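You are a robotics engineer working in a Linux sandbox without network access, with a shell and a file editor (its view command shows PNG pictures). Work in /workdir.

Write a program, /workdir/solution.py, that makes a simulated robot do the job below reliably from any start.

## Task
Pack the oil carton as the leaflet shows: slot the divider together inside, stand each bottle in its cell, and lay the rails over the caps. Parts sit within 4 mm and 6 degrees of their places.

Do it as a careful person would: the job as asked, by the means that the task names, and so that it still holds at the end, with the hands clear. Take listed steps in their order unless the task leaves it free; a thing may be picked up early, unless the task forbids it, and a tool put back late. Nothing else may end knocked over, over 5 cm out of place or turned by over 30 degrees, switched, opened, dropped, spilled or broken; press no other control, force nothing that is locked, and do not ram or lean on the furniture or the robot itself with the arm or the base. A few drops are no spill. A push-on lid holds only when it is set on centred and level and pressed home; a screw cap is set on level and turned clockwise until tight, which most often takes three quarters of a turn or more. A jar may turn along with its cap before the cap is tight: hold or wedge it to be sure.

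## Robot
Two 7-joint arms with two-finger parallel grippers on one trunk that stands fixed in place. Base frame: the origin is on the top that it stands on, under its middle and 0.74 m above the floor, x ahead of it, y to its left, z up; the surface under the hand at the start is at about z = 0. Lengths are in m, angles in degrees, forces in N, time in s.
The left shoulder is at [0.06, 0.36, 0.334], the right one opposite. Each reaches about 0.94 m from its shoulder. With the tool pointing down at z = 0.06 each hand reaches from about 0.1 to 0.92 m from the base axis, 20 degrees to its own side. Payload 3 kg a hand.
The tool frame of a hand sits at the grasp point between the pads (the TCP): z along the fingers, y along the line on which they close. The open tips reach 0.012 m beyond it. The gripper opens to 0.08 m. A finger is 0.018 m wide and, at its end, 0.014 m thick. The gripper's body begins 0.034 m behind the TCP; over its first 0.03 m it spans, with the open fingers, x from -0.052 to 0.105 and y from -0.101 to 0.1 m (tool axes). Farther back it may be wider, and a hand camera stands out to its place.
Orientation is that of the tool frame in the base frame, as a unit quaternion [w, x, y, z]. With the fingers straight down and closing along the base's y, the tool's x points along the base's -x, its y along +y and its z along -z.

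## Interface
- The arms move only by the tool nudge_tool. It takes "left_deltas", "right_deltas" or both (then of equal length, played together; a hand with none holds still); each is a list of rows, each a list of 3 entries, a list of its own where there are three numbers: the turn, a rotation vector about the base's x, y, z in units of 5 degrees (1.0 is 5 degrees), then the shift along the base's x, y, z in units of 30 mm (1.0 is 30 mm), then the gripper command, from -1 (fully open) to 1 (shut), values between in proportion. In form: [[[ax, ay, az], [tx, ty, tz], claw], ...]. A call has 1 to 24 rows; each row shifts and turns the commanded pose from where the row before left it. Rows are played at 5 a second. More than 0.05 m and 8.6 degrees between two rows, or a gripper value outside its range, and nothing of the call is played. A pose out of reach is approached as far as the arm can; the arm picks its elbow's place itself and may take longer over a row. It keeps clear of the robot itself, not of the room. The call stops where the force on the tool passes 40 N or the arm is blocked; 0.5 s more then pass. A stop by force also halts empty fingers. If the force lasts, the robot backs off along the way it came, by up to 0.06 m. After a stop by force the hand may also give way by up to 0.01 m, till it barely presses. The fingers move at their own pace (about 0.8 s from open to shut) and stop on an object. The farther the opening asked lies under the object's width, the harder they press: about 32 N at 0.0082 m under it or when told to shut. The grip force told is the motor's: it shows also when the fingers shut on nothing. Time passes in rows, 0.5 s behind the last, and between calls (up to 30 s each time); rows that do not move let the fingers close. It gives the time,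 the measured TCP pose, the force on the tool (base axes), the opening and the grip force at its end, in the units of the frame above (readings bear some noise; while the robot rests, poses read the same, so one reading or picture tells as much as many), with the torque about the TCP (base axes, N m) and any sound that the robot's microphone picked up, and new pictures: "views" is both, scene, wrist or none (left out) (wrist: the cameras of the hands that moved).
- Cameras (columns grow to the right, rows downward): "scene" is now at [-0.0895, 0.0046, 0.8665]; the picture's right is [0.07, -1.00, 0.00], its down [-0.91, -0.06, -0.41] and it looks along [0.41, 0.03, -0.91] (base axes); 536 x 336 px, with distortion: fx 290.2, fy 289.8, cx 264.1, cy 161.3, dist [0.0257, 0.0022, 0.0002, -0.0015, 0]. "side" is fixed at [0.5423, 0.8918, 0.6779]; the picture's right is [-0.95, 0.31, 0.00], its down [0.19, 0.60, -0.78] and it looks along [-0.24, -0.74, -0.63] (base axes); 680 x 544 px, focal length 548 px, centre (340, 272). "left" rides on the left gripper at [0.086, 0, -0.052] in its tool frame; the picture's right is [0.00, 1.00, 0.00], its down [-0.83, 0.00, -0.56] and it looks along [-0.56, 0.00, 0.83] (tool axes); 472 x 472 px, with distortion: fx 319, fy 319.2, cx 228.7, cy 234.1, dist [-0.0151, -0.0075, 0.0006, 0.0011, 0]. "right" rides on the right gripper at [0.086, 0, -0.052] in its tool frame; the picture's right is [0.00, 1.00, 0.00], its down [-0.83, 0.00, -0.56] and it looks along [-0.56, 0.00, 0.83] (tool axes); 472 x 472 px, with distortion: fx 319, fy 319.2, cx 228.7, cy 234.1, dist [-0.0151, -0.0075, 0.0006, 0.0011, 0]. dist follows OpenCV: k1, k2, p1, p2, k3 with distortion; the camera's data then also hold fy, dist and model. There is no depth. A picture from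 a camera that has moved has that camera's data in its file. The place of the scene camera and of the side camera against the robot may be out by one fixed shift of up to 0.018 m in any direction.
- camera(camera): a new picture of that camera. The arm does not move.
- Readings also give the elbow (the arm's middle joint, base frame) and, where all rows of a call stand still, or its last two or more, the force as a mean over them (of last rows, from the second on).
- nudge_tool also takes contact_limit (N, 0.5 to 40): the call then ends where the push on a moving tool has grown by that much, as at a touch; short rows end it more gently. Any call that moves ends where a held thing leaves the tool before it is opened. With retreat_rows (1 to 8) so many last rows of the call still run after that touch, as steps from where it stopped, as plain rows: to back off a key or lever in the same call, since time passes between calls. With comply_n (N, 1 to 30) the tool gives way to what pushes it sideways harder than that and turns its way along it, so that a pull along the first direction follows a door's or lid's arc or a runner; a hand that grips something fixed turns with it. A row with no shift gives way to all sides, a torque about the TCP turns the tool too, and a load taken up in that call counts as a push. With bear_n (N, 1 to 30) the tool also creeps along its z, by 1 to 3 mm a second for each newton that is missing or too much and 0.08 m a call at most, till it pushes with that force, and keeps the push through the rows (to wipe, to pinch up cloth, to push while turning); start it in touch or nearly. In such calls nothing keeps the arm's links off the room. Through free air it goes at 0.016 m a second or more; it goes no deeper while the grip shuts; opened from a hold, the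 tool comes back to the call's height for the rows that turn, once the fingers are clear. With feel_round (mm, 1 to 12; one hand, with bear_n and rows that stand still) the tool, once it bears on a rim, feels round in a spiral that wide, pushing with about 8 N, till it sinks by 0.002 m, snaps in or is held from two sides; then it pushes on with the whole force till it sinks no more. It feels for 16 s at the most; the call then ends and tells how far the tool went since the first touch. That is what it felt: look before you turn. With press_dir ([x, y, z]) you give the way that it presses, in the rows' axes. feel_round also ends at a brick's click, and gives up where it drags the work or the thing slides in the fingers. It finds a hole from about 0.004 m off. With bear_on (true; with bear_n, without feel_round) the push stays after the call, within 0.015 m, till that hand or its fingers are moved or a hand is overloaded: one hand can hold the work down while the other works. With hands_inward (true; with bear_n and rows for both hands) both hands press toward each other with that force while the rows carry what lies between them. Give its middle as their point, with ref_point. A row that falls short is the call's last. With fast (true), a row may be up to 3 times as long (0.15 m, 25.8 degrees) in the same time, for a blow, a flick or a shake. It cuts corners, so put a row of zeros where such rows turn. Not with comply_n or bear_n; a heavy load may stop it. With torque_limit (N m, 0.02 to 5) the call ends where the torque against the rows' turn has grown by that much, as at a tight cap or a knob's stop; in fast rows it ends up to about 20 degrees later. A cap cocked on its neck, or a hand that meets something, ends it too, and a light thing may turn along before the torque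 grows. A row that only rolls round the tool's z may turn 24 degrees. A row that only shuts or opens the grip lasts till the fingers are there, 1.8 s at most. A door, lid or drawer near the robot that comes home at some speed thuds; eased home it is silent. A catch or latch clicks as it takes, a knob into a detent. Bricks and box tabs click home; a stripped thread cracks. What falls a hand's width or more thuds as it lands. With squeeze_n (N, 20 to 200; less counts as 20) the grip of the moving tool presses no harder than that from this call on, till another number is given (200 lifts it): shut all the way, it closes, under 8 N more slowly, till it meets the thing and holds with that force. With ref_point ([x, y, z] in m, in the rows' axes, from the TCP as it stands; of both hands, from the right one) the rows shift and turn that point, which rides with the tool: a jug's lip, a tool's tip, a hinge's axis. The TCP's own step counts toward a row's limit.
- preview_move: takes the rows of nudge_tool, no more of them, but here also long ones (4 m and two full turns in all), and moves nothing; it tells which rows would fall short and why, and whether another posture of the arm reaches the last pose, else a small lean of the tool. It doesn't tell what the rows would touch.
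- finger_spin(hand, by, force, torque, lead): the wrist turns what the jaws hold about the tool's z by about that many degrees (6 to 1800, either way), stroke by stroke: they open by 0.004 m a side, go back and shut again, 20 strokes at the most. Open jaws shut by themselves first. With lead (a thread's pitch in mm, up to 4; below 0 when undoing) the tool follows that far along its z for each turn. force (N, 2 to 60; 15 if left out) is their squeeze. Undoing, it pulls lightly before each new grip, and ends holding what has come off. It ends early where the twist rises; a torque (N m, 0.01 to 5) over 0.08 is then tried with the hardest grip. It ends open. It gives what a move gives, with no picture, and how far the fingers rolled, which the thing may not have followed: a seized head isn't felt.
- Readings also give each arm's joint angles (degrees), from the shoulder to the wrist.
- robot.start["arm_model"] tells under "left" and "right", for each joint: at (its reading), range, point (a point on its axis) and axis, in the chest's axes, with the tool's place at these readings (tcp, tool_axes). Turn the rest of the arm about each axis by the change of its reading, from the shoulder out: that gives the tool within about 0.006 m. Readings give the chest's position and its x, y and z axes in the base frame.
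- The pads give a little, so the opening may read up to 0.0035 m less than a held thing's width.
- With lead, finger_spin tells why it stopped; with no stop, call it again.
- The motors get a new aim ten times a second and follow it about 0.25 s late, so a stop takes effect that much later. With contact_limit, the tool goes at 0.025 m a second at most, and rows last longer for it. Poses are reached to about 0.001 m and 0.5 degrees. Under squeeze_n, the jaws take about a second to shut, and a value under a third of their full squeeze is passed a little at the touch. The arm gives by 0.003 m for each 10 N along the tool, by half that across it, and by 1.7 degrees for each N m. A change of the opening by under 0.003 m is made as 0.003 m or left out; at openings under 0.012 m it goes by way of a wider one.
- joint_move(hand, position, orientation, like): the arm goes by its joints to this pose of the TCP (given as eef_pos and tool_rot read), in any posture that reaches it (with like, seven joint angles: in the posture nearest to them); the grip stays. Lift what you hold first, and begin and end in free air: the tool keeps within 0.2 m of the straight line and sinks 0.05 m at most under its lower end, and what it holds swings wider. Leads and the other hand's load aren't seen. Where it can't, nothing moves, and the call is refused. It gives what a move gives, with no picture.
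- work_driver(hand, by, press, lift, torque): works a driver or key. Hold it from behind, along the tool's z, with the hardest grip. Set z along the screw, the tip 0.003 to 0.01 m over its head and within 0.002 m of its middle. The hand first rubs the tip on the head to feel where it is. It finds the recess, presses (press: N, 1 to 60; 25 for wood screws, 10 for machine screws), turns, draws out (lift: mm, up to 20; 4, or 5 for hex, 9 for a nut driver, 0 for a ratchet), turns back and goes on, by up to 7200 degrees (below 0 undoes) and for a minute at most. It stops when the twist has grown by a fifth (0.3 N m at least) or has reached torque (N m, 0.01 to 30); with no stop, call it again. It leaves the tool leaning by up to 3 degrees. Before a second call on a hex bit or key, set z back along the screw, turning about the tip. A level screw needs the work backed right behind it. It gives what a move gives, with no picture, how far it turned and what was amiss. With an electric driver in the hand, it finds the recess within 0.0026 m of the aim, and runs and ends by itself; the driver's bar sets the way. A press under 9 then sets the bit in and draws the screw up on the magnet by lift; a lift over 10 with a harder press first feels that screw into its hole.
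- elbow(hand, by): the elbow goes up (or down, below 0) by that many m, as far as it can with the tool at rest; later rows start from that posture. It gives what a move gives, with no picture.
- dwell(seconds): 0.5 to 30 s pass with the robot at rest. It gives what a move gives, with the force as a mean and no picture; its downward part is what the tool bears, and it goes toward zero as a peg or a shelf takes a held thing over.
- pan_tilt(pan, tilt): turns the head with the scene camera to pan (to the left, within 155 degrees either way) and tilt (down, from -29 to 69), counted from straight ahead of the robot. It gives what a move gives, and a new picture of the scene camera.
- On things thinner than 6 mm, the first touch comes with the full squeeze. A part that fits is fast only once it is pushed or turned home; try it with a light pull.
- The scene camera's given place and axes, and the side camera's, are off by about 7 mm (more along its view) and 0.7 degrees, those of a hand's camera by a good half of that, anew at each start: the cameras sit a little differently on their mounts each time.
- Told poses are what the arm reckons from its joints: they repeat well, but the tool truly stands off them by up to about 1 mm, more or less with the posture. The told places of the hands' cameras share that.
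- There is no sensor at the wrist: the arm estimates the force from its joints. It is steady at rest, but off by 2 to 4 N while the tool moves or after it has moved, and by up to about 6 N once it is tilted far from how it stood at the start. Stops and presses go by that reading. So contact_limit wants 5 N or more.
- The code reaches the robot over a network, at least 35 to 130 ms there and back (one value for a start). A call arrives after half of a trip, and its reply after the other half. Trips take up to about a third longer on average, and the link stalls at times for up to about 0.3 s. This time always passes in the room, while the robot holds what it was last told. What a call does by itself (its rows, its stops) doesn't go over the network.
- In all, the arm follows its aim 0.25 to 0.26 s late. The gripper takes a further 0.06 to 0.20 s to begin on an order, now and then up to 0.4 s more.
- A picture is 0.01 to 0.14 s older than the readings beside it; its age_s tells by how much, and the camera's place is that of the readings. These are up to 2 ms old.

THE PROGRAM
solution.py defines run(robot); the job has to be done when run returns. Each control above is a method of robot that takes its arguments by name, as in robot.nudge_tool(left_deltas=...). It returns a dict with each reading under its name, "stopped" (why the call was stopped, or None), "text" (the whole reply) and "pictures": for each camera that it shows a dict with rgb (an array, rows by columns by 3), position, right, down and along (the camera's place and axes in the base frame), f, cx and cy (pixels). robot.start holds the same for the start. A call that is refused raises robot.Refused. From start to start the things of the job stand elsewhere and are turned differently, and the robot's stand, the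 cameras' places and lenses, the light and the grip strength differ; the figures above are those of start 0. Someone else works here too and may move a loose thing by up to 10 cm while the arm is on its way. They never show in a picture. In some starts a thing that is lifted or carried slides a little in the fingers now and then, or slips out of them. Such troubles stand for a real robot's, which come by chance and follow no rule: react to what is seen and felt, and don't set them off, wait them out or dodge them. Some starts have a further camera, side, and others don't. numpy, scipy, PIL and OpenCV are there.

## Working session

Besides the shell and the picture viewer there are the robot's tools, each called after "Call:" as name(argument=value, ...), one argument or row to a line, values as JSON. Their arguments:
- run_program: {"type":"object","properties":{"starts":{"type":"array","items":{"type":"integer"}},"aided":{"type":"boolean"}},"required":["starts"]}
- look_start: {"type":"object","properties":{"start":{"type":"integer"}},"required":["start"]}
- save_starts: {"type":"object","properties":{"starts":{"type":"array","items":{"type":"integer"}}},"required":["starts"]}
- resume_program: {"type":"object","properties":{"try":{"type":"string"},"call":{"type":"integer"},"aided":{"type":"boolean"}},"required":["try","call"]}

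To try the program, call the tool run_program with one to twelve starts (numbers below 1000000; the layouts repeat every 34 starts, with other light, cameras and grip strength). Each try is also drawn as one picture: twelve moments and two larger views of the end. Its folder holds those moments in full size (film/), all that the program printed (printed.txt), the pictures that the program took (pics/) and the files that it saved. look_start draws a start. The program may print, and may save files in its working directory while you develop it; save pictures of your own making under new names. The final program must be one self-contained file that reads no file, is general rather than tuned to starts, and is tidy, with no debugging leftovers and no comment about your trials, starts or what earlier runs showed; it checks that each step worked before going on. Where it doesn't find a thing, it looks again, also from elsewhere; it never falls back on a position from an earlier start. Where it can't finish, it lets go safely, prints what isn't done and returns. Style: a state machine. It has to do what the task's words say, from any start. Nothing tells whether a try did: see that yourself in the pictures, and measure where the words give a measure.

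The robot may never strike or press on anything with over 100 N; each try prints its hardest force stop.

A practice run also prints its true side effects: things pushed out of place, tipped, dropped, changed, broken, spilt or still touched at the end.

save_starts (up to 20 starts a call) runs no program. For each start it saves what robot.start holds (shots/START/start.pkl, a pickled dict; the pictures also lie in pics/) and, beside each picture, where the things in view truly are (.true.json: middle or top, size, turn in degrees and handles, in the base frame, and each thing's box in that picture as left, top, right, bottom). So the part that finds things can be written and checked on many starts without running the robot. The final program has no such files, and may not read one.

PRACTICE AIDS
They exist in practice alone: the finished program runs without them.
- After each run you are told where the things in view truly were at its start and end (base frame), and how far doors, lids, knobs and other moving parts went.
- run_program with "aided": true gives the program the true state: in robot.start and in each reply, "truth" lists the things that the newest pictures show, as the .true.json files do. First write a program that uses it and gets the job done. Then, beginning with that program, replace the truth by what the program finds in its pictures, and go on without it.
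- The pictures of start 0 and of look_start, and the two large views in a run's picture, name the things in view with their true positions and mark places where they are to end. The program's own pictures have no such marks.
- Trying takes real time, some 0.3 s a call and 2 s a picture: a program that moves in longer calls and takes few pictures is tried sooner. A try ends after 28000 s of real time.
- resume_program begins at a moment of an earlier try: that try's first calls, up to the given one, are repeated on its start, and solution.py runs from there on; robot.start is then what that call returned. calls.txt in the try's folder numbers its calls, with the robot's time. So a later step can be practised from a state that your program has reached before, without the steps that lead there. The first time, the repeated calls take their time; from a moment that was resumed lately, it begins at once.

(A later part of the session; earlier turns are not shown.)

```bash
cd /workdir && cat src/g_crew.py
```

```text
# ---------------------------------------------------------------- moving about

class Crew:
    """Moves the arms about the scene, one at a time, and takes pictures with them."""

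    def __init__(self, arms, scene):
        self.arms, self.scene = arms, scene

    def other(self, arm):
        return self.arms[arm is self.arms[0]]

    def space(self, arm):
        return Space(arm, self.other(arm).chain, self.other(arm).joints, self.scene.blocks())

    @staticmethod
    def carried(arm):
        points = hand_points(arm.opening)
        return points if arm.load is None else np.vstack([points, arm.load.points()])

    def travel(self, arm, joints):
        """Moves an arm to a posture by a clear way; tells whether it got there."""
        if np.abs(joints - arm.joints).max() < 1:
            return True
        way = self.space(arm).route(joints, self.carried(arm))
        if way is None or len(way) > 1: say('route', arm.name, None if way is None else len(way), arm.joints, joints)  #D
        for posture in way or ():
            start = arm.joints
            arrived = arm.swing(posture)
            if arm.stopped and not arm.lost_load():
                arm.bumps.append(arm.joints)
                arm.swing(start)
            if not arrived or arm.lost_load():
                return False
        return way is not None

    def park(self, arm):
        if np.abs(arm.joints - arm.parked).max() > 15 and not self.travel(arm, arm.parked):
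            arm.rise_to(0.36)
            self.travel(arm, arm.parked)

    def go(self, arm, joints):
        self.park(self.other(arm))
        return self.travel(arm, joints)

    def look_at(self, arm, target, distance, yaws):
        """A picture of the target from the handiest of the given directions, or None."""
        self.park(self.other(arm))
        mount = camera_mount(arm.eye.error)
        ways = list(itertools.product(yaws, (34, 25, 15, 5)))
        goals = np.array([tool_pose(target, yaw, tilt) @ pose(-mount[:3, 3] - distance * mount[:3, 2]) for yaw, tilt in ways])
        costs, joints = self.space(arm).rate((goals,), (self.carried(arm),))
        costs += travel(arm.joints, joints) + [0.08 * (34 - tilt) for _, tilt in ways]
        for i in np.argsort(costs)[:4]:
            if np.isfinite(costs[i]) and self.travel(arm, joints[i]):
                return arm.look().without(arm.load_hulls())
        return None

    def look_with(self, arms, target, distance, yaws):
        """A picture of the target by one of the arms, by choice the one on its side; or None."""
        views = (self.look_at(arm, target, distance, yaws) for arm in sorted(arms, key=lambda arm: -arm.side * target[1]))
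        return next((view for view in views if view is not None), None)


# ---------------------------------------------------------------- measuring parts close by

@dataclass
class Load:
    """A held part, its frame in the tool, and the picture and the frame from when it was gripped."""
    part: Part
    in_hand: np.ndarray
    reference: View
    gripped: np.ndarray

    def points(self):
        return apply(self.in_hand, part_points(self.part.kind))

    def fits(self, opening):
        low, high = handling(self.part.kind).width
        return low < opening < high

    def change(self, view, spread):
        """The held bottle's or rail's frame by comparing fits to the view and to the reference, and the fit's support."""
        before, _ = fit_held(self.reference, self.part.kind, self.gripped, spread)
        now, support = fit_held(view, self.part.kind, self.in_hand, spread)
        return now @ inverse(before) @ self.gripped, support

    def measure(self, view, keen=False):
        """Finds how the part now sits between the pads. Changes within the fit's noise are ignored, fewer if keen."""
        kind = self.part.kind
        if kind in STRIP_LENGTH:
            found, score = track_strip(self.reference, self.gripped, view, kind, self.in_hand)
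        else:
            found, score = self.change(view, SWUNG if kind == "rail" else SLID)
            shifts = np.abs(part_hull(kind, inverse(self.gripped) @ found) - part_points(kind)).max(0)
            say('shifts', shifts * 1000, round(score, 2))  #D
            if score > 0.55 and shifts.max() < (0.0015 if keen or kind == "rail" else 0.0042):
                found = self.gripped
            elif kind == "rail":
                found, score = self.change(view, SLID)
        change = inverse(self.gripped) @ found  #D
        say('held', round(score, 2), change[:3, 3] * 1000, turn_vector(change[:3, :3]), round(view.opening * 1000, 1))  #D
        if score > 0.55:
            self.in_hand = found


def sight(view, part, close=True):
    """The part's frame as the view shows it near where it is expected, or None."""
    if part.kind in COLOURS:
        frame, score = fit_bottle(view, part.kind, part.frame)
    elif part.kind == "rail":
        frame, score = fit_rail(view, part.frame, LYING)
        if score < 0.75 and part.slot is not None:
            frame, score = max((frame, score + 0.1), fit_rail(view, part.frame, PERCHED), key=lambda item: item[1])
    elif part.slot is None:
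        frame, score = fit_strip(view, part.kind, part.frame, (0.003 if close else 0.011, 0.005, 0, 0, 1.5))
    else:
        frame, score = fit_strip(view, part.kind, part.frame, (0.002, 0.002, 0.004, 2, 0))
        if score < 0.7:
            frame, score = fit_strip(view, part.kind, shifted(part.frame, 0.02 * UP), (0.006, 0.003, 0.04, 16, 0))
    change = inverse(part.frame) @ frame  #D
    say('sight', part.kind, round(score, 2), change[:3, 3] * 1000, turn_vector(change[:3, :3]))  #D
    return frame if score > 0.55 else None


def is_seated(kind, frame, seat):
    """Tells whether a part at the frame sits in its seat, either way round."""
    error = inverse(seat) @ frame
    if error[0, 0] < 0:
        error = error @ spot_pose((0, 0, 180))
    if kind in COLOURS:
        return np.linalg.norm(error[:2, 3]) < 0.003
    rise = (part_hull(kind, error) - part_points(kind))[:, 2].max()
    if kind in STRIP_LENGTH:
        return rise < 0.003 and np.linalg.norm(error[:2, 3]) < 0.004
    return rise < 0.005 and np.linalg.norm(error[:2, 3]) < 0.003 and abs(pose_spot(error)[2]) < 2


def shows_in_place(view, part):
    """Tells whether the view shows a good part of a packed bottle's or rail's top, and that where it was put."""
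    top = ring(CAP_RADIUS, BOTTLE_HEIGHT) if part.kind in COLOURS else rail_outline(RAIL[1])[0]
    frame = sight(view, part) if view.sees(apply(part.frame, top)).mean() > 0.3 else None
    return frame is not None and is_seated(part.kind, frame, part.frame)


# ---------------------------------------------------------------- ways into the carton

def strip_entry(kind):
    """Frames of a strip over its seat: one corner dips into its groove first, then the other."""
    half, rim = STRIP_LENGTH[kind] / 2, CARTON[2] - CARTON_FLOOR

    def leaning(outward, height, rise):
        return pose((-half - outward, 0, rim + height), turn([0, -np.degrees(rise / half / 2), 0])) @ pose((half, 0, 0))

    dipped, touching, level = leaning(-0.0017, -0.003, 0.007), leaning(0.001, -0.003, 0.007), leaning(0.001, -0.003, 0)
    return [leaning(-0.0017, 0.006, 0.007), dipped, dipped, touching, touching, level, level,
            leaning(0.0003, -0.005, 0), leaning(0.0002, -0.014, 0)]


def rail_entry(side):
    """Frames of a rail over its seat: one wall dips beside the caps and lines them up, then the other follows."""
    wall, caps = side * (RAIL[1] / 2 - RAIL_WALL), RAIL[2] - RAIL_WALL

    def leaning(outward, height, roll):
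        return pose((0, wall + side * outward, caps + height), turn([-side * roll, 0, 0])) @ pose((0, -wall, 0))

    dipped, touching, level = leaning(0.003, -0.003, 12), leaning(-0.001, -0.003, 12), leaning(-0.001, -0.003, 0)
    return [leaning(0.003, 0.006, 12), dipped, dipped, touching, touching, level, level, leaning(0, -0.007, 0)]


def entry(kind, attempt):
    """Frames, relative to the seat, through which a part goes in. The first is still clear of everything."""
    if kind in COLOURS:
        return [pose((0, 0, 0.1))]
    return rail_entry(1 if attempt % 2 else -1) if kind == "rail" else strip_entry(kind)
```

```bash
cd /workdir && cat src/h_job.py
```

```text
# ---------------------------------------------------------------- the job

class State(Enum):
    WAKE = auto()
    SURVEY = auto()
    CALIBRATE = auto()
    LOCATE = auto()
    SEARCH = auto()
    CHOOSE = auto()
    APPROACH = auto()
    GRASP = auto()
    CARRY = auto()
    INSERT = auto()
    PUT_BACK = auto()
    SET_DOWN = auto()
    VERIFY = auto()
    INSPECT = auto()
    LOST = auto()
    FINISH = auto()
    STOP = auto()


SURVEY_POINTS = ((0.33, 0.55), (0.42, 0.27), (0.25, 0.02))
SURVEY_YAWS = (0, 0, 30, -30, 60, -60, 15, -15)
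MOST_TRIES = 12
MOST_ATTEMPTS = 6
TOUCH = 10


class Job:
    def __init__(self, robot):
        self.arms = [Arm(robot, name) for name in HANDS]
        self.scene = Scene()
        self.crew = Crew(self.arms, self.scene)
        self.planner = Planner(self.arms, self.scene)
        self.move = None
        self.overview = []
        self.calibrated = self.overlooked = self.inspected = self.searched = False
        self.surveys = 0

    def run(self):
        state = State.WAKE
        while state is not State.STOP:
            if any(arm.lost_load() for arm in self.arms):
                state = State.LOST
            say('--', state.name)  #D
            state = getattr(self, state.name.lower())()

    # -------- states that find things

    def wake(self):
        for arm in self.arms:
            x, y, z = arm.tool[:3, 3]
            arm.slide(pose((min(x, max(x - 0.06, 0.5)), y, max(z, 0.4)), arm.tool[:3, :3]), step=0.04, opening=FULL_OPENING)
        return State.SURVEY

    def survey(self):
        """Takes pictures of the whole table, from other sides each time that it has not led to a packed part."""
        if self.surveys == len(SURVEY_YAWS):
            return State.PUT_BACK if any(arm.load for arm in self.arms) else State.FINISH
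        yaws = SURVEY_YAWS[self.surveys] + np.array((0, -15, 15, -30, 30) if self.surveys else (0,))
        self.surveys += 1
        self.overview, self.searched = [], False
        for arm in self.arms[::-1]:
            views = [self.crew.look_at(arm, (x, arm.side * y, 0), 0.55, yaws) for x, y in SURVEY_POINTS[::-arm.side]]
            views = [view for view in views if view is not None]
            if views and not self.calibrated:
                middle = min(views, key=lambda view: abs(view.camera[1, 3]))
                arm.eye.white = np.median(middle.raw[100:320].reshape(-1, 3), axis=0)
                calibrate_on_pads(arm.eye, views)
            self.overview += views
        if not self.overview:
            return State.SURVEY
        scene, carton = self.scene, find_carton(self.overview, Plan(*TABLE, 0.005))
        if scene.leaflet is None:
            leaflet = find_leaflet(self.overview)
            say('leaflet', leaflet.x * MM, round(leaflet.support, 2))  #D
            if leaflet.support < 0.72 - 0.05 * self.surveys:
                return State.SURVEY
            scene.leaflet, scene.wall = leaflet.x, find_wall(self.overview, leaflet.x)
        say('find_carton', None if carton is None else (carton.x * MM, round(carton.support, 2)))  #D
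        if carton is None or carton.support < 0.45:
            return State.SURVEY
        scene.move_carton(carton.x)
        return State.LOCATE if self.calibrated else State.CALIBRATE

    def calibrate(self):
        scene = self.scene
        for arm in self.arms[::-1]:
            views = [self.crew.look_at(arm, (*scene.carton[:2], 0.03), 0.3, -arm.side * np.arange(first, first + 61, 20))
                     for first in (110, -20)]
            views = [view for view in views if view is not None]
            views += [view for view in self.overview if view.eye is arm.eye and view.sees(scene.carton_hull()).all()]
            fit = calibrate_on_carton(arm.eye, views, scene.carton) if views else None
            if fit: say('calib', arm.name, len(views), fit.x[:3] * 1000, fit.x[3:6], fit.x[6:9] * MM, round(fit.support, 2))  #D
            if fit is None or fit.support < 0.6:
                return State.SURVEY
            scene.carton = fit.x[6:9]
        self.calibrated = True
        return State.LOCATE

    def locate(self):
        """Finds the loose parts in the survey's pictures."""
        scene, views = self.scene, self.overview
        known = [scene.carton_hull()] + scene.packed_hulls()
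        parts = [Part(colour, frame) for colour, frame in find_bottles(views, Plan(*TABLE, 0.002)) if not scene.in_carton(frame)]
        parts += [Part("rail", frame) for frame in find_rails(views, Plan(*TABLE, 0.003), known)]
        for part, old in itertools.product(parts, scene.loose):
            if part.kind == old.kind and np.linalg.norm(part.frame[:3, 3] - old.frame[:3, 3]) < 0.02:
                part.failures, part.set_aside = old.failures, old.set_aside
        scene.loose = parts + [part for part in scene.loose if part.slot is not None]
        if scene.racked and not self.locate_rack(known + [part_hull(part.kind, part.frame) for part in parts]):
            return State.SURVEY
        scene.loose += [Part(RACK_ORDER[i], rack_frame(scene.rack, i), i) for i in scene.racked]
        say('survey', scene.carton * MM, scene.rack * MM, scene.leaflet, scene.wall, ''.join(sorted(p.kind[0] for p in scene.loose)))  #D
        keep('scene', scene)  #D
        return State.CARRY if any(arm.load for arm in self.arms) else State.CHOOSE

    def locate_rack(self, known):
        scene = self.scene
        untouched = len(scene.racked) == len(RACK_ORDER)
        spot = find_rack(self.overview, Plan(*TABLE, 0.005), known) if untouched else scene.rack
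        for distance, reach, turn_reach in ((0.27, 0.04, 14), (0.36, 0.12, 35)) if spot is not None else ():
            view = self.crew.look_with(self.arms, (*spot[:2], 0.05), distance, range(0, 360, 15))
            if view is not None:
                found, score = fit_rack(view.without(known), spot, scene.racked, reach, turn_reach)
                say('rack', found * MM, score)  #D
                if score > 0.5:
                    scene.rack = found
                    return True
        return False

    def search(self):
        """Looks into the carton for a part that is missing from the table."""
        scene, slot = self.scene, self.scene.next_slot()
        view = self.overlook(self.arms)
        if view is None:
            return State.SURVEY
        self.searched = True
        if slot.kind not in COLOURS:
            self.check(view, Part(slot.kind, scene.frame_of(slot), slot=slot))
            return State.CHOOSE
        for colour, frame in find_bottles([view], Plan.around(scene.carton, 0.13, 0.002), CARTON_FLOOR):
            cell = scene.cell_at(frame)
            say('search', colour, None if cell is None else (cell.kind, cell.filled))  #D
            if colour != slot.kind or cell is None or cell.filled:
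                continue
            if cell.kind == colour:
                self.check(view, Part(colour, scene.frame_of(cell), slot=cell))
            else:
                scene.loose.append(Part(colour, frame, slot=slot))
        return State.CHOOSE

    def confirm_carton(self, arm, view):
        """Trims the carton's spot by a close view; tells whether that view leaves no doubt of it."""
        scene, view = self.scene, view.without(arm.load_hulls())
        rim = view.without(scene.packed_hulls())
        near = fit_carton([rim], scene.carton, (3, 2, 2), (0.0007, 0.0007, 0.4))
        far = fit_carton([rim], scene.carton, (16, 10, 5, 3, 2))
        if self.overlooked:
            agrees = near.support > 0.5
        else:
            agrees = near.support > max(0.7, far.support - 0.04) and far.sigma[:2].max() < 0.001
        say('carton', agrees, (near.x - scene.carton) * MM, round(near.support, 2), (far.x - scene.carton) * MM, round(far.support, 2), far.sigma * MM)  #D
        if agrees:
            scene.carton = near.x
        elif self.move.part.kind == "rail":
            agrees = any(shows_in_place(view, part) for part in scene.top_layer())
        return agrees

    def overlook(self, arms):
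        """Finds the carton anew from straight above it; gives that view, or None."""
        scene = self.scene
        view = self.crew.look_with(arms, (*scene.carton[:2], CARTON[2]), 0.26, scene.carton[2] + np.arange(0, 360, 30))
        if view is None:
            return None
        known, rough = scene.carton, find_carton([view], Plan.around(scene.carton, 0.3, 0.005))
        for start in [known] + ([rough.x] if rough else []):
            scene.move_carton(start)
            fit = fit_carton([view.without(scene.packed_hulls())], scene.carton, (6, 3, 2, 2))
            say('overlook', (fit.x - known) * MM, round(fit.support, 2), fit.sigma * MM)  #D
            if fit.support > 0.72 and fit.sigma[:2].max() < 0.001:
                scene.carton = fit.x
            elif not any(shows_in_place(view, part) for part in scene.top_layer()):
                continue
            self.overlooked = True
            return view
        scene.carton = known
        return None

    # -------- states that fetch one part

    def choose(self):
        scene, slot = self.scene, self.scene.next_slot()
        if not self.inspected and (slot is None or slot.kind == "rail" and not scene.packed(("rail",))):
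            return State.INSPECT
        if slot is None or slot.tries == MOST_TRIES:
            return State.FINISH
        if scene.misses(slot.kind) and not self.searched:
            return State.SEARCH
        parts = ([part for part in scene.loose if part.slot is slot]
                 or [part for part in scene.loose if part.kind == slot.kind and part.slot is None])
        self.move = self.planner.plan(slot, parts) if parts else None
        if self.move is None:
            say('NO PLAN', slot.kind, len(parts))  #D
            return State.SURVEY
        m = self.move; say('plan', m.part.kind, m.arm.name, round(m.cost, 1), 'hold', m.pick.hold, m.part.frame[:2, 3] * 1000, m.pick.joints.round(), 'slot' if m.slot else m.goal[:2, 3])  #D
        slot.tries, self.overlooked = slot.tries + 1, False
        return State.APPROACH

    def approach(self):
        """Goes over the part and down to it, measuring it on the way."""
        arm, part, pick = self.move.arm, self.move.part, self.move.pick
        how = handling(part.kind)
        grip = inverse(part.frame) @ pick.frame @ how.holds[pick.hold].frame
        part.failures += 1
        if not (self.crew.go(arm, pick.joints) and arm.can_slide(part.frame @ grip)):
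            return State.CHOOSE
        hover = arm.tool
        for close in (False, True):
            arrived = not close or arm.slide(shifted(part.frame @ grip, STANDOFF), opening=max(how.opening, 0.04))
            frame = sight(arm.look(), part, close) if arrived else None
            if frame is None:
                arm.slide(hover, opening=FULL_OPENING)
                if part.slot is not None:
                    self.scene.take(part)
                return State.SURVEY
            pick.frame, part.frame = frame @ inverse(part.frame) @ pick.frame, frame
            if not close and part.slot is not None and is_seated(part.kind, frame, self.scene.frame_of(part.slot)):
                self.scene.take(part)
                part.slot.filled = True
                return State.CHOOSE
        return State.GRASP

    def grasp(self):
        arm, part, pick = self.move.arm, self.move.part, self.move.pick
        how = handling(part.kind)
        hold = how.holds[pick.hold].frame
        goal = pick.frame @ hold
        way_up = shifted(goal, STANDOFF), shifted(goal, pick.lift)
        arm.slide(shifted(goal, 0.025 * UP), opening=how.opening)
        if arm.slide(goal, step=0.008, contact_limit=TOUCH):
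            arm.grip(0.0, squeeze_n=how.squeeze)
        else:
            arm.barred.append(pick.joints)
        say('grip', (inverse(goal) @ arm.tool)[:3, 3] * 1000, arm.opening)  #D
        if not how.width[0] < arm.opening < how.width[1]:
            arm.grip(how.opening)
            arm.slide(*way_up)
            arm.grip(FULL_OPENING)
            return State.SURVEY
        view = arm.look()
        x, _, z = (inverse(view.tool) @ pick.frame)[:3, 3]
        in_hand = pose((x, 0, z), hold[:3, :3].T)
        arm.load = Load(part, in_hand, view, in_hand)
        self.scene.take(part)
        arm.slide(*way_up)
        return State.CARRY

    def carry(self):
        """Takes the held part over its goal, by choice with the camera over the carton."""
        move, arm, kind = self.move, self.move.arm, self.move.part.kind
        how = handling(kind)
        if move.slot is not None:
            move.goal = self.scene.frame_of(move.slot)
        hold = inverse(arm.load.in_hand)
        inward = (*self.scene.carton[:2], 0) - move.goal[:3, 3] if move.slot is not None else np.zeros(3)
        for swings in SWINGS:
            places = options(self.planner.space(arm), kind, move.goal, [hold], how.release, how.drops, swings)
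            places.sort(key=lambda place: place.cost + travel(arm.joints, place.joints) - 12 * inward @ place.frame[:3, 0])
            for place in places[:12:1 + len(places) // 8]:
                if self.crew.go(arm, place.joints) and arm.can_slide(shifted(place.frame, place.drop * UP) @ hold):
                    move.place = place
                    return State.SET_DOWN if move.slot is None else State.INSERT
                if arm.lost_load():
                    return State.LOST
        return State.PUT_BACK

    # -------- states that leave one part

    def insert(self):
        move, arm, load, kind = self.move, self.move.arm, self.move.arm.load, self.move.part.kind
        move.attempts += 1
        if move.attempts > MOST_ATTEMPTS:
            return State.PUT_BACK
        view = arm.look()
        if not self.load_kept_still(view):
            return State.CARRY
        if not self.confirm_carton(arm, view):
            return State.CARRY if self.overlook([arm]) else State.SURVEY
        seat = self.scene.frame_of(move.slot) @ inverse(move.goal) @ move.place.frame
        hold, hover, self.overlooked = inverse(load.in_hand), arm.tool[2, 3], False
        above, *steps = [seat @ frame @ hold for frame in entry(kind, move.attempts)]
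        if (arm.slide(above) and (not steps or arm.slide(*steps, step=0.004, contact_limit=TOUCH))
                and not arm.lost_load()):
            self.lower(arm, shifted(seat, move.place.drop * UP))
        if arm.lost_load():
            return State.LOST
        if kind not in COLOURS:
            load.measure(arm.look())
        error = inverse(seat) @ arm.tool @ load.in_hand
        say('at seat', error[:3, 3] * 1000, turn_vector(error[:3, :3]))  #D
        if apply(error, part_points(kind))[:, 2].max() > part_size(kind)[2] + handling(kind).engaged:
            arm.rise_to(hover)
            return State.INSERT
        move.part.frame, move.part.slot = seat, move.slot
        self.release(arm, hover)
        return State.VERIFY

    def load_kept_still(self, view):
        """Measures the held part; tells whether the arm's planned posture still suits it."""
        load = self.move.arm.load
        planned = load.in_hand
        load.measure(view, keen=self.move.attempts in (2, 4))
        return np.abs(load.in_hand - planned).max() < 0.06

    @staticmethod
    def lower(arm, frame):
        """Lowers the held part to the frame; after a touch it tries once more, a little more firmly."""
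        for limit in (TOUCH, 1.5 * TOUCH):
            if arm.slide(frame @ inverse(arm.load.in_hand), step=0.01, contact_limit=limit) or arm.lost_load():
                break
            if (arm.tool @ arm.load.in_hand)[2, 3] - frame[2, 3] > handling(arm.load.part.kind).engaged:
                break

    @staticmethod
    def release(arm, hover):
        how, arm.load = handling(arm.load.part.kind), None
        arm.grip(how.release)
        arm.slide(shifted(arm.tool, STANDOFF))
        arm.rise_to(hover, FULL_OPENING)

    def put_back(self):
        """Gives up this grip: the part goes back to where it came from, or to a free place."""
        move, part = self.move, self.move.part
        frames = [] if move.slot is None or part.slot is not None else [part.frame]
        if part.kind not in STRIP_LENGTH:
            frames += [frame for frame, _ in self.planner.spare_goals(part)]
        frames = [frame for frame in frames if not any(np.allclose(frame, goal) for goal in move.tried)]
        if not frames:
            return State.FINISH
        move.slot, move.goal = None, frames[0]
        move.tried.append(frames[0])
        return State.CARRY

    def set_down(self):
        move, arm, part = self.move, self.move.arm, self.move.part
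        hover = arm.tool[2, 3]
        if not self.load_kept_still(arm.look()):
            return State.CARRY
        arm.slide(shifted(move.place.frame, 0.1 * UP) @ inverse(arm.load.in_hand))
        self.lower(arm, shifted(move.place.frame, move.place.drop * UP))
        if arm.lost_load():
            return State.LOST
        if (arm.tool @ arm.load.in_hand)[2, 3] - move.goal[2, 3] > 0.012:
            arm.rise_to(hover)
            return State.PUT_BACK
        self.release(arm, hover)
        part.frame, part.slot, part.failures, part.set_aside = move.place.frame, None, 0, True
        self.scene.leave(part)
        return State.CHOOSE

    # -------- states that check the work

    def check(self, view, part):
        """Marks the part's slot as filled if the view shows it seated; a badly seated part counts as loose."""
        seat = part.frame
        part.frame = sight(view, part)
        part.slot.filled = part.frame is not None and is_seated(part.kind, part.frame, seat)
        if part.frame is not None and not part.slot.filled:
            say('BADLY SEATED')  #D
            self.scene.loose.append(part)
        return part.slot.filled

    def verify(self):
        arm, part = self.move.arm, self.move.part
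        view, in_carton = arm.look(), inverse(spot_pose(self.scene.carton)) @ part.frame
        if not self.confirm_carton(arm, view):
            self.overlook([arm])
        part.frame = spot_pose(self.scene.carton) @ in_carton
        if self.check(view, part):
            self.surveys, self.inspected = 0, False
        return State.CHOOSE if part.frame is not None else State.SURVEY

    def inspect(self):
        """Checks the top layer as a whole: the bottles before the rails go on, and the rails at the end."""
        scene = self.scene
        view = self.overlook(self.arms)
        if view is None:
            return State.SURVEY
        for part in scene.top_layer():
            if view.sees(part_hull(part.kind, part.frame)).mean() > 0.6:
                self.check(view, part)
        self.inspected = True
        return State.CHOOSE

    def lost(self):
        """The part has left the fingers: the hand goes up, and the part is looked for."""
        arm = self.move.arm
        say('LOST', arm.load.part.kind, arm.tool[:3, 3] * 1000, arm.opening)  #D
        arm.look()  #D
        arm.load = None
        arm.rise_to(0.22)
        arm.grip(FULL_OPENING)
        arm.look()  #D
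        return State.SURVEY

    def finish(self):
        for arm in self.arms:
            if arm.load is not None:
                height = apply(arm.tool, arm.load.points())[:, 2].min()
                arm.slide(shifted(arm.tool, -height * UP), step=0.01, contact_limit=TOUCH)
                self.release(arm, 0.25)
        for arm in sorted(self.arms, key=lambda arm: arm.tool[2, 3]):
            self.crew.park(arm)
        missing = [slot.kind for slot in self.scene.slots if not slot.filled]
        print("Not packed: " + ", ".join(missing) if missing else "The carton is packed.")
        return State.STOP


def run(robot):
    return dev_run(robot)  #D
    Job(robot).run()
```

```bash
cd /workdir && cat devhook.py build.py dev.py ev.py lg.sh show.py t14.py ed.py; ls; ls runs | tail -30
```

```text
import pickle, time, traceback, copy
np.set_printoptions(precision=2, suppress=True, linewidth=220)
MM = np.array([1000, 1000, 1])
DEV = {'views': [], 'keep': {}, 'job': None, 'calls': 0, 'out': None, 'last': None, 'state': ''}
def say(*a):
    if a[0] == '--':
        DEV['state'] = a[1]
        if a[1] in ('GRASP', 'RELEASE', 'VERIFY', 'APPROACH', 'CARRY'): return
    print('#%d v%d' % (DEV['calls'], len(DEV['views']) - 1), *[round(float(x), 4) if isinstance(x, (float, np.floating)) else x for x in a], file=DEV['out'], flush=True)
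def keep(name, x):
    if isinstance(x, Scene): x = dict(carton=x.carton, rack=x.rack, leaflet=x.leaflet, wall=x.wall, loose=[(p.kind, p.frame.copy()) for p in x.loose])
    DEV['keep'].setdefault(name, []).append(copy.deepcopy(x))
def logged(arm, view):
    j = DEV['job']; m = j.move
    DEV['views'].append(dict(hand=arm.name, call=DEV['calls'], tool=view.tool, opening=view.opening, state=DEV['state'], kind=m.part.kind if m else None,
        in_hand=None if arm.load is None else arm.load.in_hand.copy(), carton=None if j.scene.carton is None else j.scene.carton.copy(), slot=None if m is None or m.slot is None else j.scene.slots.index(m.slot),
        filled=[s.filled for s in j.scene.slots], truth=DEV['last'].get('truth'), pic={k: v for k, v in DEV['last']['pictures'][arm.name].items() if k != 'rgb'}))
    return view
class Spy:
    def __init__(s, robot): s.r = robot; s.start = robot.start; s.Refused = robot.Refused; s.log = []
    def __getattr__(s, name):
        def call(**k):
            DEV['calls'] += 1
            try: reply = getattr(s.r, name)(**k)
            except s.r.Refused as e:
                say('REFUSED', name, str(e)[:150]); raise
            DEV['last'] = reply
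            s.log.append((DEV['calls'], name, k, {a: b for a, b in reply.items() if a not in ('pictures', 'text')}))
            odd = {a: b for a, b in reply.items() if b is not None and not (a in ('text', 'pictures', 'time', 'truth', 'taken') or 'joints allow' in a or 'so far' in a or 'every row' in a or a.startswith(('left_', 'right_', 'chest', 'head')))}
            if odd: say('NOTE', name, str(odd)[:230])
            return reply
        return call
def dev_run(robot):
    DEV['out'] = open('out.txt', 'w'); spy = Spy(robot); t = time.process_time()
    DEV['job'] = job = Job(spy)
    try: job.run()
    except BaseException: say('CRASH', traceback.format_exc()); print('CRASH')
    say('END cpu', round(time.process_time() - t), 'time', [l[3].get('time') for l in spy.log if l[3].get('time')][-1:])
    pickle.dump(dict(views=DEV['views'], keep=DEV['keep'], log=spy.log, eyes={a.name: (a.eye.error, a.eye.white) for a in job.arms}), open('dev.pkl', 'wb'))
import glob,sys,re
s=''.join(open(f).read() for f in sorted(glob.glob('/workdir/src/*.py')))
if sys.argv[1]=='final':
    s=''.join(l for l in s.splitlines(True) if not l.rstrip().endswith('#D'))
    s=re.sub(r'\n{4,}','\n\n\n',s)
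else:
    s+=open('/workdir/devhook.py').read()+''.join('\n'+a+'\n' for a in sys.argv[2:])
compile(s,'solution.py','exec'); open('/workdir/solution.py','w').write(s)
import glob, sys, pickle, numpy as np, cv2
from util import st,tr,bright,save
np.set_printoptions(precision=2,suppress=True,linewidth=200)
exec(compile(''.join(open(f).read() for f in sorted(glob.glob('/workdir/src/*.py'))),'built','exec'))
open('/workdir/built','w').write(''.join(open(f).read() for f in sorted(glob.glob('/workdir/src/*.py'))))
def say(*a): pass
def keep(*a): pass
S=(35,37,38,40,43,45,46,58,62,63,66,67)
def qR(q): return Rotation.from_quat([q[1],q[2],q[3],q[0]]).as_matrix()
try: EY=pickle.load(open('/workdir/eyes.pkl','rb'))
except Exception: EY={}
def load(run,cal=True):
    L=pickle.load(open(run+'/log.pkl','rb')); eyes={h:Eye() for h in HANDS}; V={h:{} for h in HANDS}
    for h in HANDS:
        if cal and (run,h) in EY: eyes[h].error,eyes[h].white=EY[run,h]
    for n,h,r,l in L:
        V[h][n]=View(r['pictures'][h],eyes[h],pose(l[h+'_eef_pos'],qR(l[h+'_tool_rot'])),l[h+'_opening'])
        if n=='s1': eyes[h].white=np.median(r['pictures'][h]['rgb'][60:300].reshape(-1,3),0)
    return V,eyes
def truth(s,name): return [np.r_[t['centre'][:2],t.get('yaw',0)] for t in tr(s%34) if name in t['name']]
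def draw(view,pts,im=None,k=2,col=(255,0,0)):
    if im is None: im=cv2.resize(bright(view.raw),None,fx=k,fy=k,interpolation=cv2.INTER_CUBIC)
    for p in view.project(np.array(pts)): cv2.circle(im,tuple(np.int32(np.round((p+.5)*k-.5))),1,col,-1)
    return im
MM=np.array([1000,1000,1])
from PIL import Image
def run_of(n,s=None):
    return sorted(glob.glob('/workdir/runs/%03d_start%s'%(n,'*' if s is None else s)))[0]
def load2(n,s=None):
    run=run_of(n,s); D=pickle.load(open(run+'/dev.pkl','rb')); eyes={h:Eye(*D['eyes'][h]) for h in HANDS}
    files=sorted((f for f in glob.glob(run+'/pics/*.png') if '/000_' not in f and f.endswith(('left.png','right.png'))),key=lambda f:int(f.split('/')[-1].split('_')[0]))
    files=files[len(files)-len(D['views']):]
    class Lazy:
        def __len__(_): return len(D['views'])
        def __getitem__(_,i):
            m=D['views'][i]; pic=dict(m['pic']); pic['rgb']=np.array(Image.open(files[i]).convert('RGB'))
            v=View(pic,eyes[m['hand']],m['tool'],m['opening']); v.m=m; return v
    return Lazy(),D
def tile(ims,n=3):
    ims=list(ims); h=max(i.shape[0] for i in ims); w=max(i.shape[1] for i in ims)
    ims=[np.pad(i,((0,h-i.shape[0]),(0,w-i.shape[1]),(0,0))) for i in ims]
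    while len(ims)%n: ims.append(np.zeros_like(ims[0]))
    return np.vstack([np.hstack(ims[i:i+n]) for i in range(0,len(ims),n)])
def tlist(m,name=''):
    t=m['truth']; t=t['things'] if isinstance(t,dict) else t
    return [x for x in t or [] if name in x['name']]
def rim(spot,n=40,inset=0,z=None):
    c=np.array([(1,1),(-1,1),(-1,-1),(1,-1)])*(CARTON[:2]/2-inset); z=CARTON[2] if z is None else z
    return apply(spot_pose(spot),segments([((*a,z),(*b,z)) for a,b in zip(c,np.roll(c,-1,0))],0.012)[0])
# compact event list of a run: python ev.py RUN [START...]
import sys,glob,re
for f in sorted(glob.glob('/workdir/runs/%03d_start*/out.txt'%int(sys.argv[1]))):
    s=f.split('start')[1].split('/')[0]
    if sys.argv[2:] and s not in sys.argv[2:]: continue
    out=[]; kind=''; prev=''
    for l in open(f):
        w=l.split(); tag=w[1] if len(w)>1 else ''; t=' '.join(w[2:]); e=None
        nums=[float(x) for x in re.findall(r'-?\d+\.\d*',t)]
        if t.startswith('plan'): kind=w[3]; e=('aside:'+kind) if not t.endswith('slot') else None
        elif t.startswith('held') and (nums[0]<0.7 or max(map(abs,nums[1:7]))>1.2): e='held:%s%s'%(kind,[nums[0],nums[1],nums[3],nums[5]])
        elif t.startswith('sight') and (nums[0]<0.6 or max(map(abs,nums[1:3]))>4): e='sight:%s%s'%(w[3],nums[:3])
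        elif t.startswith('NOTE') and 'stopped' in t: e='stop(%s %s)'%(kind,'touch' if 'as much as was asked' in t else t[5:110])
        elif t.startswith('route') and 'None' in t: e='noroute'
        elif t.startswith(('LOST','BADLY','NO PLAN','REFUSED','CRASH')): e=t[:70]+(' '+kind if 'BADLY' in t else '')
        elif t in ('-- SURVEY','-- PUT_BACK') and tag!='v-1': e=t[3:]
        elif t.startswith('survey') and not any('survey' in o for o in out): e='survey:'+w[-1]
        if e and e!=prev: out.append(tag+':'+e)
        if e: prev=e
    print(s,' '.join(out)[:int(1500 if not sys.argv[2:] else 5000)]); print()
#!/bin/bash
# lg.sh RUN START V0 V1
awk -v a=$3 -v b=$4 '{v=substr($2,2)+0; if(v>=a&&v<=b) print}' runs/$(printf %03d $1)_start$2/out.txt | cut -c1-${5:-200}
# python show.py RUN START views... -> v/a.png, and the log lines of that range
from dev import *
r,s,*I=map(int,sys.argv[1:]); V,D=load2(r,s); ims=[]
for i in I:
    im=bright(V[i].raw).copy(); cv2.putText(im,str(i),(5,20),0,0.7,(255,255,0),2); ims.append(cv2.resize(im,(400,400),interpolation=cv2.INTER_AREA))
save('a',tile(ims,3 if len(ims)!=4 else 2))
from dev import *
rows=[]
for f in sorted(glob.glob('runs/01[234]*/dev.pkl')):
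    D=pickle.load(open(f,'rb')); log=D['log']; s=f.split('/')[1]
    for i,(c,n,k,r) in enumerate(log):
        if k.get('squeeze_n')==20:
            h='left' if 'left_deltas' in k else 'right'
            T=qR(r[h+'_tool_rot']); tilt=np.degrees(np.arccos(-T[2,2]))*np.sign(T[2,0])
            seq=[]
            for c2,n2,k2,r2 in log[i:i+30]:
                if k2.get(h+'_deltas') and k2[h+'_deltas'][0][2]<0.9 and n2=='nudge_tool': break
                if h+'_opening' in r2 and n2!='camera': seq.append('%.1f/%.0f%s'%(r2[h+'_opening']*1000,r2[h+'_grasp_force'],'!' if r2.get('heard') else ''))
            rows.append((round(tilt),s[:3]+s[9:],h[0],'z%.1f'%(r[h+'_eef_pos'][2]*1000),' '.join(seq)))
for r in sorted(rows): print(*r)
import os
def path(f): return next(p for p in ('/workdir/src/'+f,'/workdir/'+f) if os.path.exists(p))
def rep(f,a,b,n=1):
    f=path(f); s=open(f).read()
    assert s.count(a)>=1 and (n==0 or s.count(a)==n),(f,s.count(a),a[:60])
    open(f,'w').write(s.replace(a,b))
def between(f,a,b,new):
    f=path(f); s=open(f).read(); i=s.index(a); j=s.index(b,i+1) if b else len(s)
    open(f,'w').write(s[:i]+new+s[j:])
build.py
built
cal1.py
cal2.py
cal3.py
chk.py
dev.py
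devhook.py
ed.py
ev.py
eyes.pkl
g_old.py
lay0.pkl
lay1.pkl
lay10.pkl
lay11.pkl
lay12.pkl
lay13.pkl
lay14.pkl
lay15.pkl
lay16.pkl
lay17.pkl
lay18.pkl
lay19.pkl
lay20.pkl
lay21.pkl
lay22.pkl
lay23.pkl
lay24.pkl
lay25.pkl
lay26.pkl
lay27.pkl
lay28.pkl
lay29.pkl
lay3.pkl
lay30.pkl
lay31.pkl
lay32.pkl
lay4.pkl
lay5.pkl
lay6.pkl
lay7.pkl
lay8.pkl
lay9.pkl
lg.sh
lib0.py
p.py
pics
probe.py
runs
s0.txt
s1.txt
shots
show.py
sim.py
sim2.py
sim3.py
solution.py
src
start0
t.py
t1.py
t10.py
t11.py
t12.py
t13.py
t14.py
t15.py
t2.py
t3.py
t4.py
t5.py
t6.py
t7.py
t8.py
t9.py
tex.pkl
util.py
v
why.py
012_start117
012_start118
012_start119
012_start120
012_start121
012_start122
013_start123
013_start124
013_start125
013_start126
013_start127
013_start128
013_start129
013_start130
013_start131
013_start132
013_start133
013_start134
014_start136
014_start137
014_start138
014_start142
014_start147
014_start159
014_start160
014_start161
014_start162
014_start164
014_start166
014_start169
```

```bash
cd /workdir; OMP_NUM_THREADS=1 python ev.py 14 2>&1 | cut -c1-260 | head -120
```

```text
136 v5:SURVEY v15:survey:bbbgggglloooorrrsss v45:stop(short touch) v51:stop(blue nudge_tool {'stopped': 'stopped in row 5 (right hand): the held thing left the tool; the commanded pose i) v51:LOST blue [ 441.9 -223. 171.6] 0.0 v53:SURVEY v114:stop(orange nudge

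137 v9:survey:bbbbgggglloooorrrsss v32:held:short[0.89, 7.4, -2.04, 0.07] v96:aside:orange v110:held:rail[0.57, -14.07, -11.73, 30.72] v111:held:rail[0.66, -12.43, -18.54, 21.2] v112:held:rail[0.78, -12.61, -18.82, 21.03] v113:held:rail[0.68, -13.61, -18.25, 2

138 v5:SURVEY v15:survey:bbbbgggglloooorrrsss v37:held:short[0.97, -0.31, -6.87, 0.02] v38:held:short[0.97, -0.26, -6.89, -0.0] v68:stop(green nudge_tool {'stopped': 'stopped in row 6 (left hand): the held thing left the tool; the commanded pose is) v68:LOST g

142 v5:SURVEY v15:survey:bbbbgggglloooorrrsss v80:aside:green v122:BADLY SEATED rail v122:NO PLAN rail 1 v122:SURVEY v128:aside:rail v129:sight:rail[0.75, -23.42, -0.5] v130:sight:rail[0.84, -23.59, 0.12] v130:stop(rail touch) v130:SURVEY v136:aside:rail v137:

147 v9:survey:bbbbgggglloooorrrsss v25:stop(short touch) v64:aside:green v72:held:green[0.83, -4.64, -2.26, 3.55] v74:BADLY SEATED green v74:aside:green v78:aside:orange v82:NO PLAN green 1 v82:SURVEY v88:NO PLAN green 1 v88:SURVEY v94:NO PLAN green 1 v94:SURV

159 v5:SURVEY v27:survey:bbbbgggglloooorrrsss v43:stop(short touch) v83:stop(green nudge_tool {'stopped': 'stopped in row 6 (right hand): the held thing left the tool; the commanded pose i) v83:LOST green [ 537.3 -378.1 197.8] 0.0 v85:SURVEY v92:aside:rail v94

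160 v9:survey:bbbbgggglloooorrrsss v112:aside:rail v120:held:rail[0.6, 0.0, 0.0, 0.0] v121:held:rail[0.65, 0.0, 0.0, 0.0]

161 v5:SURVEY v15:survey:bbbbgggglloooorrrsss v60:aside:blue

162 v9:survey:bbbbgggglloooorrrsss v86:stop(orange nudge_tool {'stopped': 'stopped in row 6 (right hand): the held thing left the tool; the commanded pose i) v86:LOST orange [ 565.1 -254.2 193. ] 0.0 v88:SURVEY

164 v10:survey:bbbbgggglloooorrrsss v40:aside:green v43:stop(green nudge_tool {'stopped': 'stopped in row 4 (right hand): the held thing left the tool; the commanded pose i) v43:LOST green [ 188. -267.7 156.4] 0.0 v45:SURVEY v51:aside:green v128:aside:rail v13

166 v10:survey:bbbbgggglloooorrrsss v20:held:long[0.95, 0.84, -6.44, -0.37] v21:held:long[0.96, 0.84, -6.47, -0.37] v92:aside:orange v95:stop(orange nudge_tool {'stopped': 'stopped in row 4 (right hand): the held thing left the tool; the commanded pose i) v95:

169 v9:survey:bbbbgggglloooorrrsss v25:stop(short touch) v90:stop(orange touch) v114:aside:rail
```

```bash
cd /workdir && OMP_NUM_THREADS=1 python t14.py 2>&1 | cut -c1-150 | awk 'NR%2==0' | head -70
```

```text
-12 014142 l z16.0 28.1/21 27.8/21 27.8/21 27.8/20 27.6/22 27.6/21
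0 012113 r z15.7 29.8/21 29.8/20 29.8/21 29.8/21 29.8/21 29.8/21 29.8/21 29.8/21 29.8/21 29.8/21 29.8/21 29.8/20 29.8/21 29.8/21 29.8/21 29.8/21 29.8/
0 012118 l z16.4 29.3/19 29.3/19 29.3/20 29.3/19 29.3/19 29.3/19
0 014164 r z16.6 29.8/18 29.8/18 29.8/18 29.8/17 29.8/18 29.8/18
10 012110 l z16.4 29.3/16 29.3/16 29.3/17 29.3/17 29.3/16 29.3/17
10 012115 l z16.3 29.3/17 28.7/17 28.7/18 28.7/17 28.7/18 28.7/18 28.7/18 28.7/18 28.7/18 28.7/17 28.7/18 28.7/18 28.7/18 28.7/18 28.7/17 28.7/18
10 012117 r z16.3 29.0/20 29.0/20 29.0/20 29.0/20 29.0/20 29.0/20 29.0/20 29.0/19 29.0/19
10 012119 l z16.7 28.8/18 28.8/18 28.8/18 28.8/18 28.8/18 28.8/18
10 012119 l z16.9 29.2/18 29.2/18 29.2/17 29.2/18 29.2/17 29.2/18
10 012121 l z16.4 30.0/16 30.0/16 30.0/16 30.0/16 30.0/16 30.0/17
10 012122 l z16.9 30.0/18 30.0/18 30.0/18 30.0/18 30.0/18 30.0/18 30.0/18
10 013123 l z16.9 30.0/17 30.0/18 30.0/18 30.0/18 30.0/18 30.0/18
10 013124 l z16.4 29.9/19 29.9/18 29.9/19 29.9/19 29.9/18 29.9/18
10 013126 l z17.0 29.9/20 29.9/20 29.9/20 29.9/20 29.9/20 29.9/20 29.9/20
10 013127 l z16.2 29.9/18 29.9/19 29.9/19 29.9/19 29.9/19 29.9/19
10 013131 l z17.1 29.8/19 29.6/20 29.6/19 29.6/19 29.6/20 29.6/19 29.6/19
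10 013132 l z16.3 29.8/19 29.8/18 29.8/18 29.8/18 29.8/18 29.8/19
10 013133 r z16.5 29.0/19 28.7/17 28.7/17 28.7/17 28.7/17 28.7/18
10 014136 l z16.3 29.1/17 29.1/16 29.1/16 29.1/16 29.1/16 29.1/16 29.1/16
10 014137 l z16.6 29.0/20 29.0/20 29.0/20 29.0/20 29.0/20 28.8/20 28.8/20
10 014138 l z17.1 29.0/20 29.0/20 29.0/20 29.0/20 29.0/19 29.0/20
10 014142 l z15.9 29.5/21 29.5/21 29.5/22 29.5/20 29.4/21 29.4/21
10 014160 l z16.6 29.9/18 29.9/19 29.9/19 29.9/19 29.9/19 29.9/19
10 014161 l z16.0 30.0/18 30.0/18 30.0/18 30.0/18 30.0/18 30.0/19
10 014162 l z16.6 28.8/18 28.8/18 28.8/18 28.8/18 28.8/18 28.8/18
10 014164 l z16.4 30.0/17 30.0/18 30.0/17 30.0/17 30.0/17 30.0/17
10 014164 l z16.9 29.8/17 18.3/0 0.0/3
10 014169 l z15.8 29.3/18 29.3/19 29.3/18 29.3/18 29.3/19
10 014169 r z16.1 29.8/20 29.8/20 29.8/20 29.8/20 29.8/20 29.8/20
20 012110 l z15.6 29.9/19 29.9/18 29.9/19 29.9/19 29.9/19 29.9/19
20 012115 l z16.9 29.6/17 29.3/18 29.3/17 29.3/18 29.3/17 29.3/18
20 012117 l z16.1 29.9/17 29.6/20 29.3/20 29.3/20 29.3/20 29.3/20 29.3/20 29.3/19 29.3/20 29.3/20 29.3/20 29.3/20 29.3/19 29.3/20 29.3/20 29.3/20 29.3
20 012117 l z16.6 29.6/19 29.6/19 29.6/19 29.6/19 29.6/19 29.6/19
20 012117 l z17.0 29.3/18 29.3/18 29.3/18 29.3/18 29.3/18 29.3/18
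20 012122 r z16.0 29.5/19 28.6/18 28.6/18 28.6/18 28.6/18 28.6/18
20 013124 r z16.4 29.5/16 29.5/16 29.5/16 29.5/16 29.5/16 29.5/16 29.5/15
20 013129 l z16.4 29.3/20 29.3/20 29.3/21 29.3/20 29.3/20 29.3/20
20 013133 l z16.1 29.7/20 29.7/19 29.7/19 29.7/19 29.7/19 29.7/19
20 014162 l z15.9 28.8/18 28.8/18 28.8/18 28.8/18 28.8/18 28.8/19
28 013126 r z16.9 29.4/18 29.1/17 29.1/16 29.1/17 29.1/16
28 013131 l z17.1 29.3/19 29.3/18 29.3/18 29.3/18 29.3/18 29.3/18
28 013134 l z16.7 29.9/20 29.9/20 29.9/20 29.9/20 29.9/20 29.9/20
28 014136 l z16.8 29.7/18 29.7/18 29.7/18 29.7/18 29.7/18 29.7/18 29.7/18
28 014138 l z16.0 29.5/19 29.3/18 29.3/18 29.3/18 29.3/18 29.3/18 29.3/18
28 014160 r z16.8 28.6/18 28.6/18 28.6/18 28.6/18 28.6/18
30 012103 l z16.3 30.0/18 30.0/18 30.0/18 29.9/18 29.9/18 29.9/18
30 012108 l z16.5 28.2/18 28.2/18 28.2/19 28.2/18 28.2/18 28.2/19 28.2/18 28.2/18 28.2/19 28.2/18 28.2/19 28.2/18 28.2/18 28.2/18 28.2/19 28.2/18
30 012110 r z16.4 29.6/17 29.6/17 29.6/17 29.6/17 29.6/17 29.6/17 29.6/17 29.6/17
30 012113 l z17.0 29.9/17 29.9/17 29.9/16 29.9/17 29.9/16 29.9/17
30 012115 l z16.3 29.3/18 29.3/18 29.3/18 29.3/18 29.3/18 29.3/18 29.3/18 29.3/18 29.3/18 29.3/18 29.3/18 29.3/17 29.3/18 29.3/18 29.3/17 29.3/18
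30 012118 l z16.5 29.5/18 29.5/18 29.5/18 29.5/18 29.5/18 29.5/18 29.4/18 29.4/18
30 012121 r z16.9 29.6/15 29.6/16 29.6/15 29.6/16 29.6/16 29.6/15 29.6/15 29.6/16
30 012122 l z17.0 30.0/18 30.0/18 30.0/18 30.0/17 30.0/18 30.0/18 30.0/18 30.0/18
34 014137 l z17.0 29.3/20 29.1/20 29.1/20 29.1/20 29.1/20
34 014169 l z16.7 29.9/20 29.9/20 29.9/20 29.9/21 29.9/20 29.9/20
```

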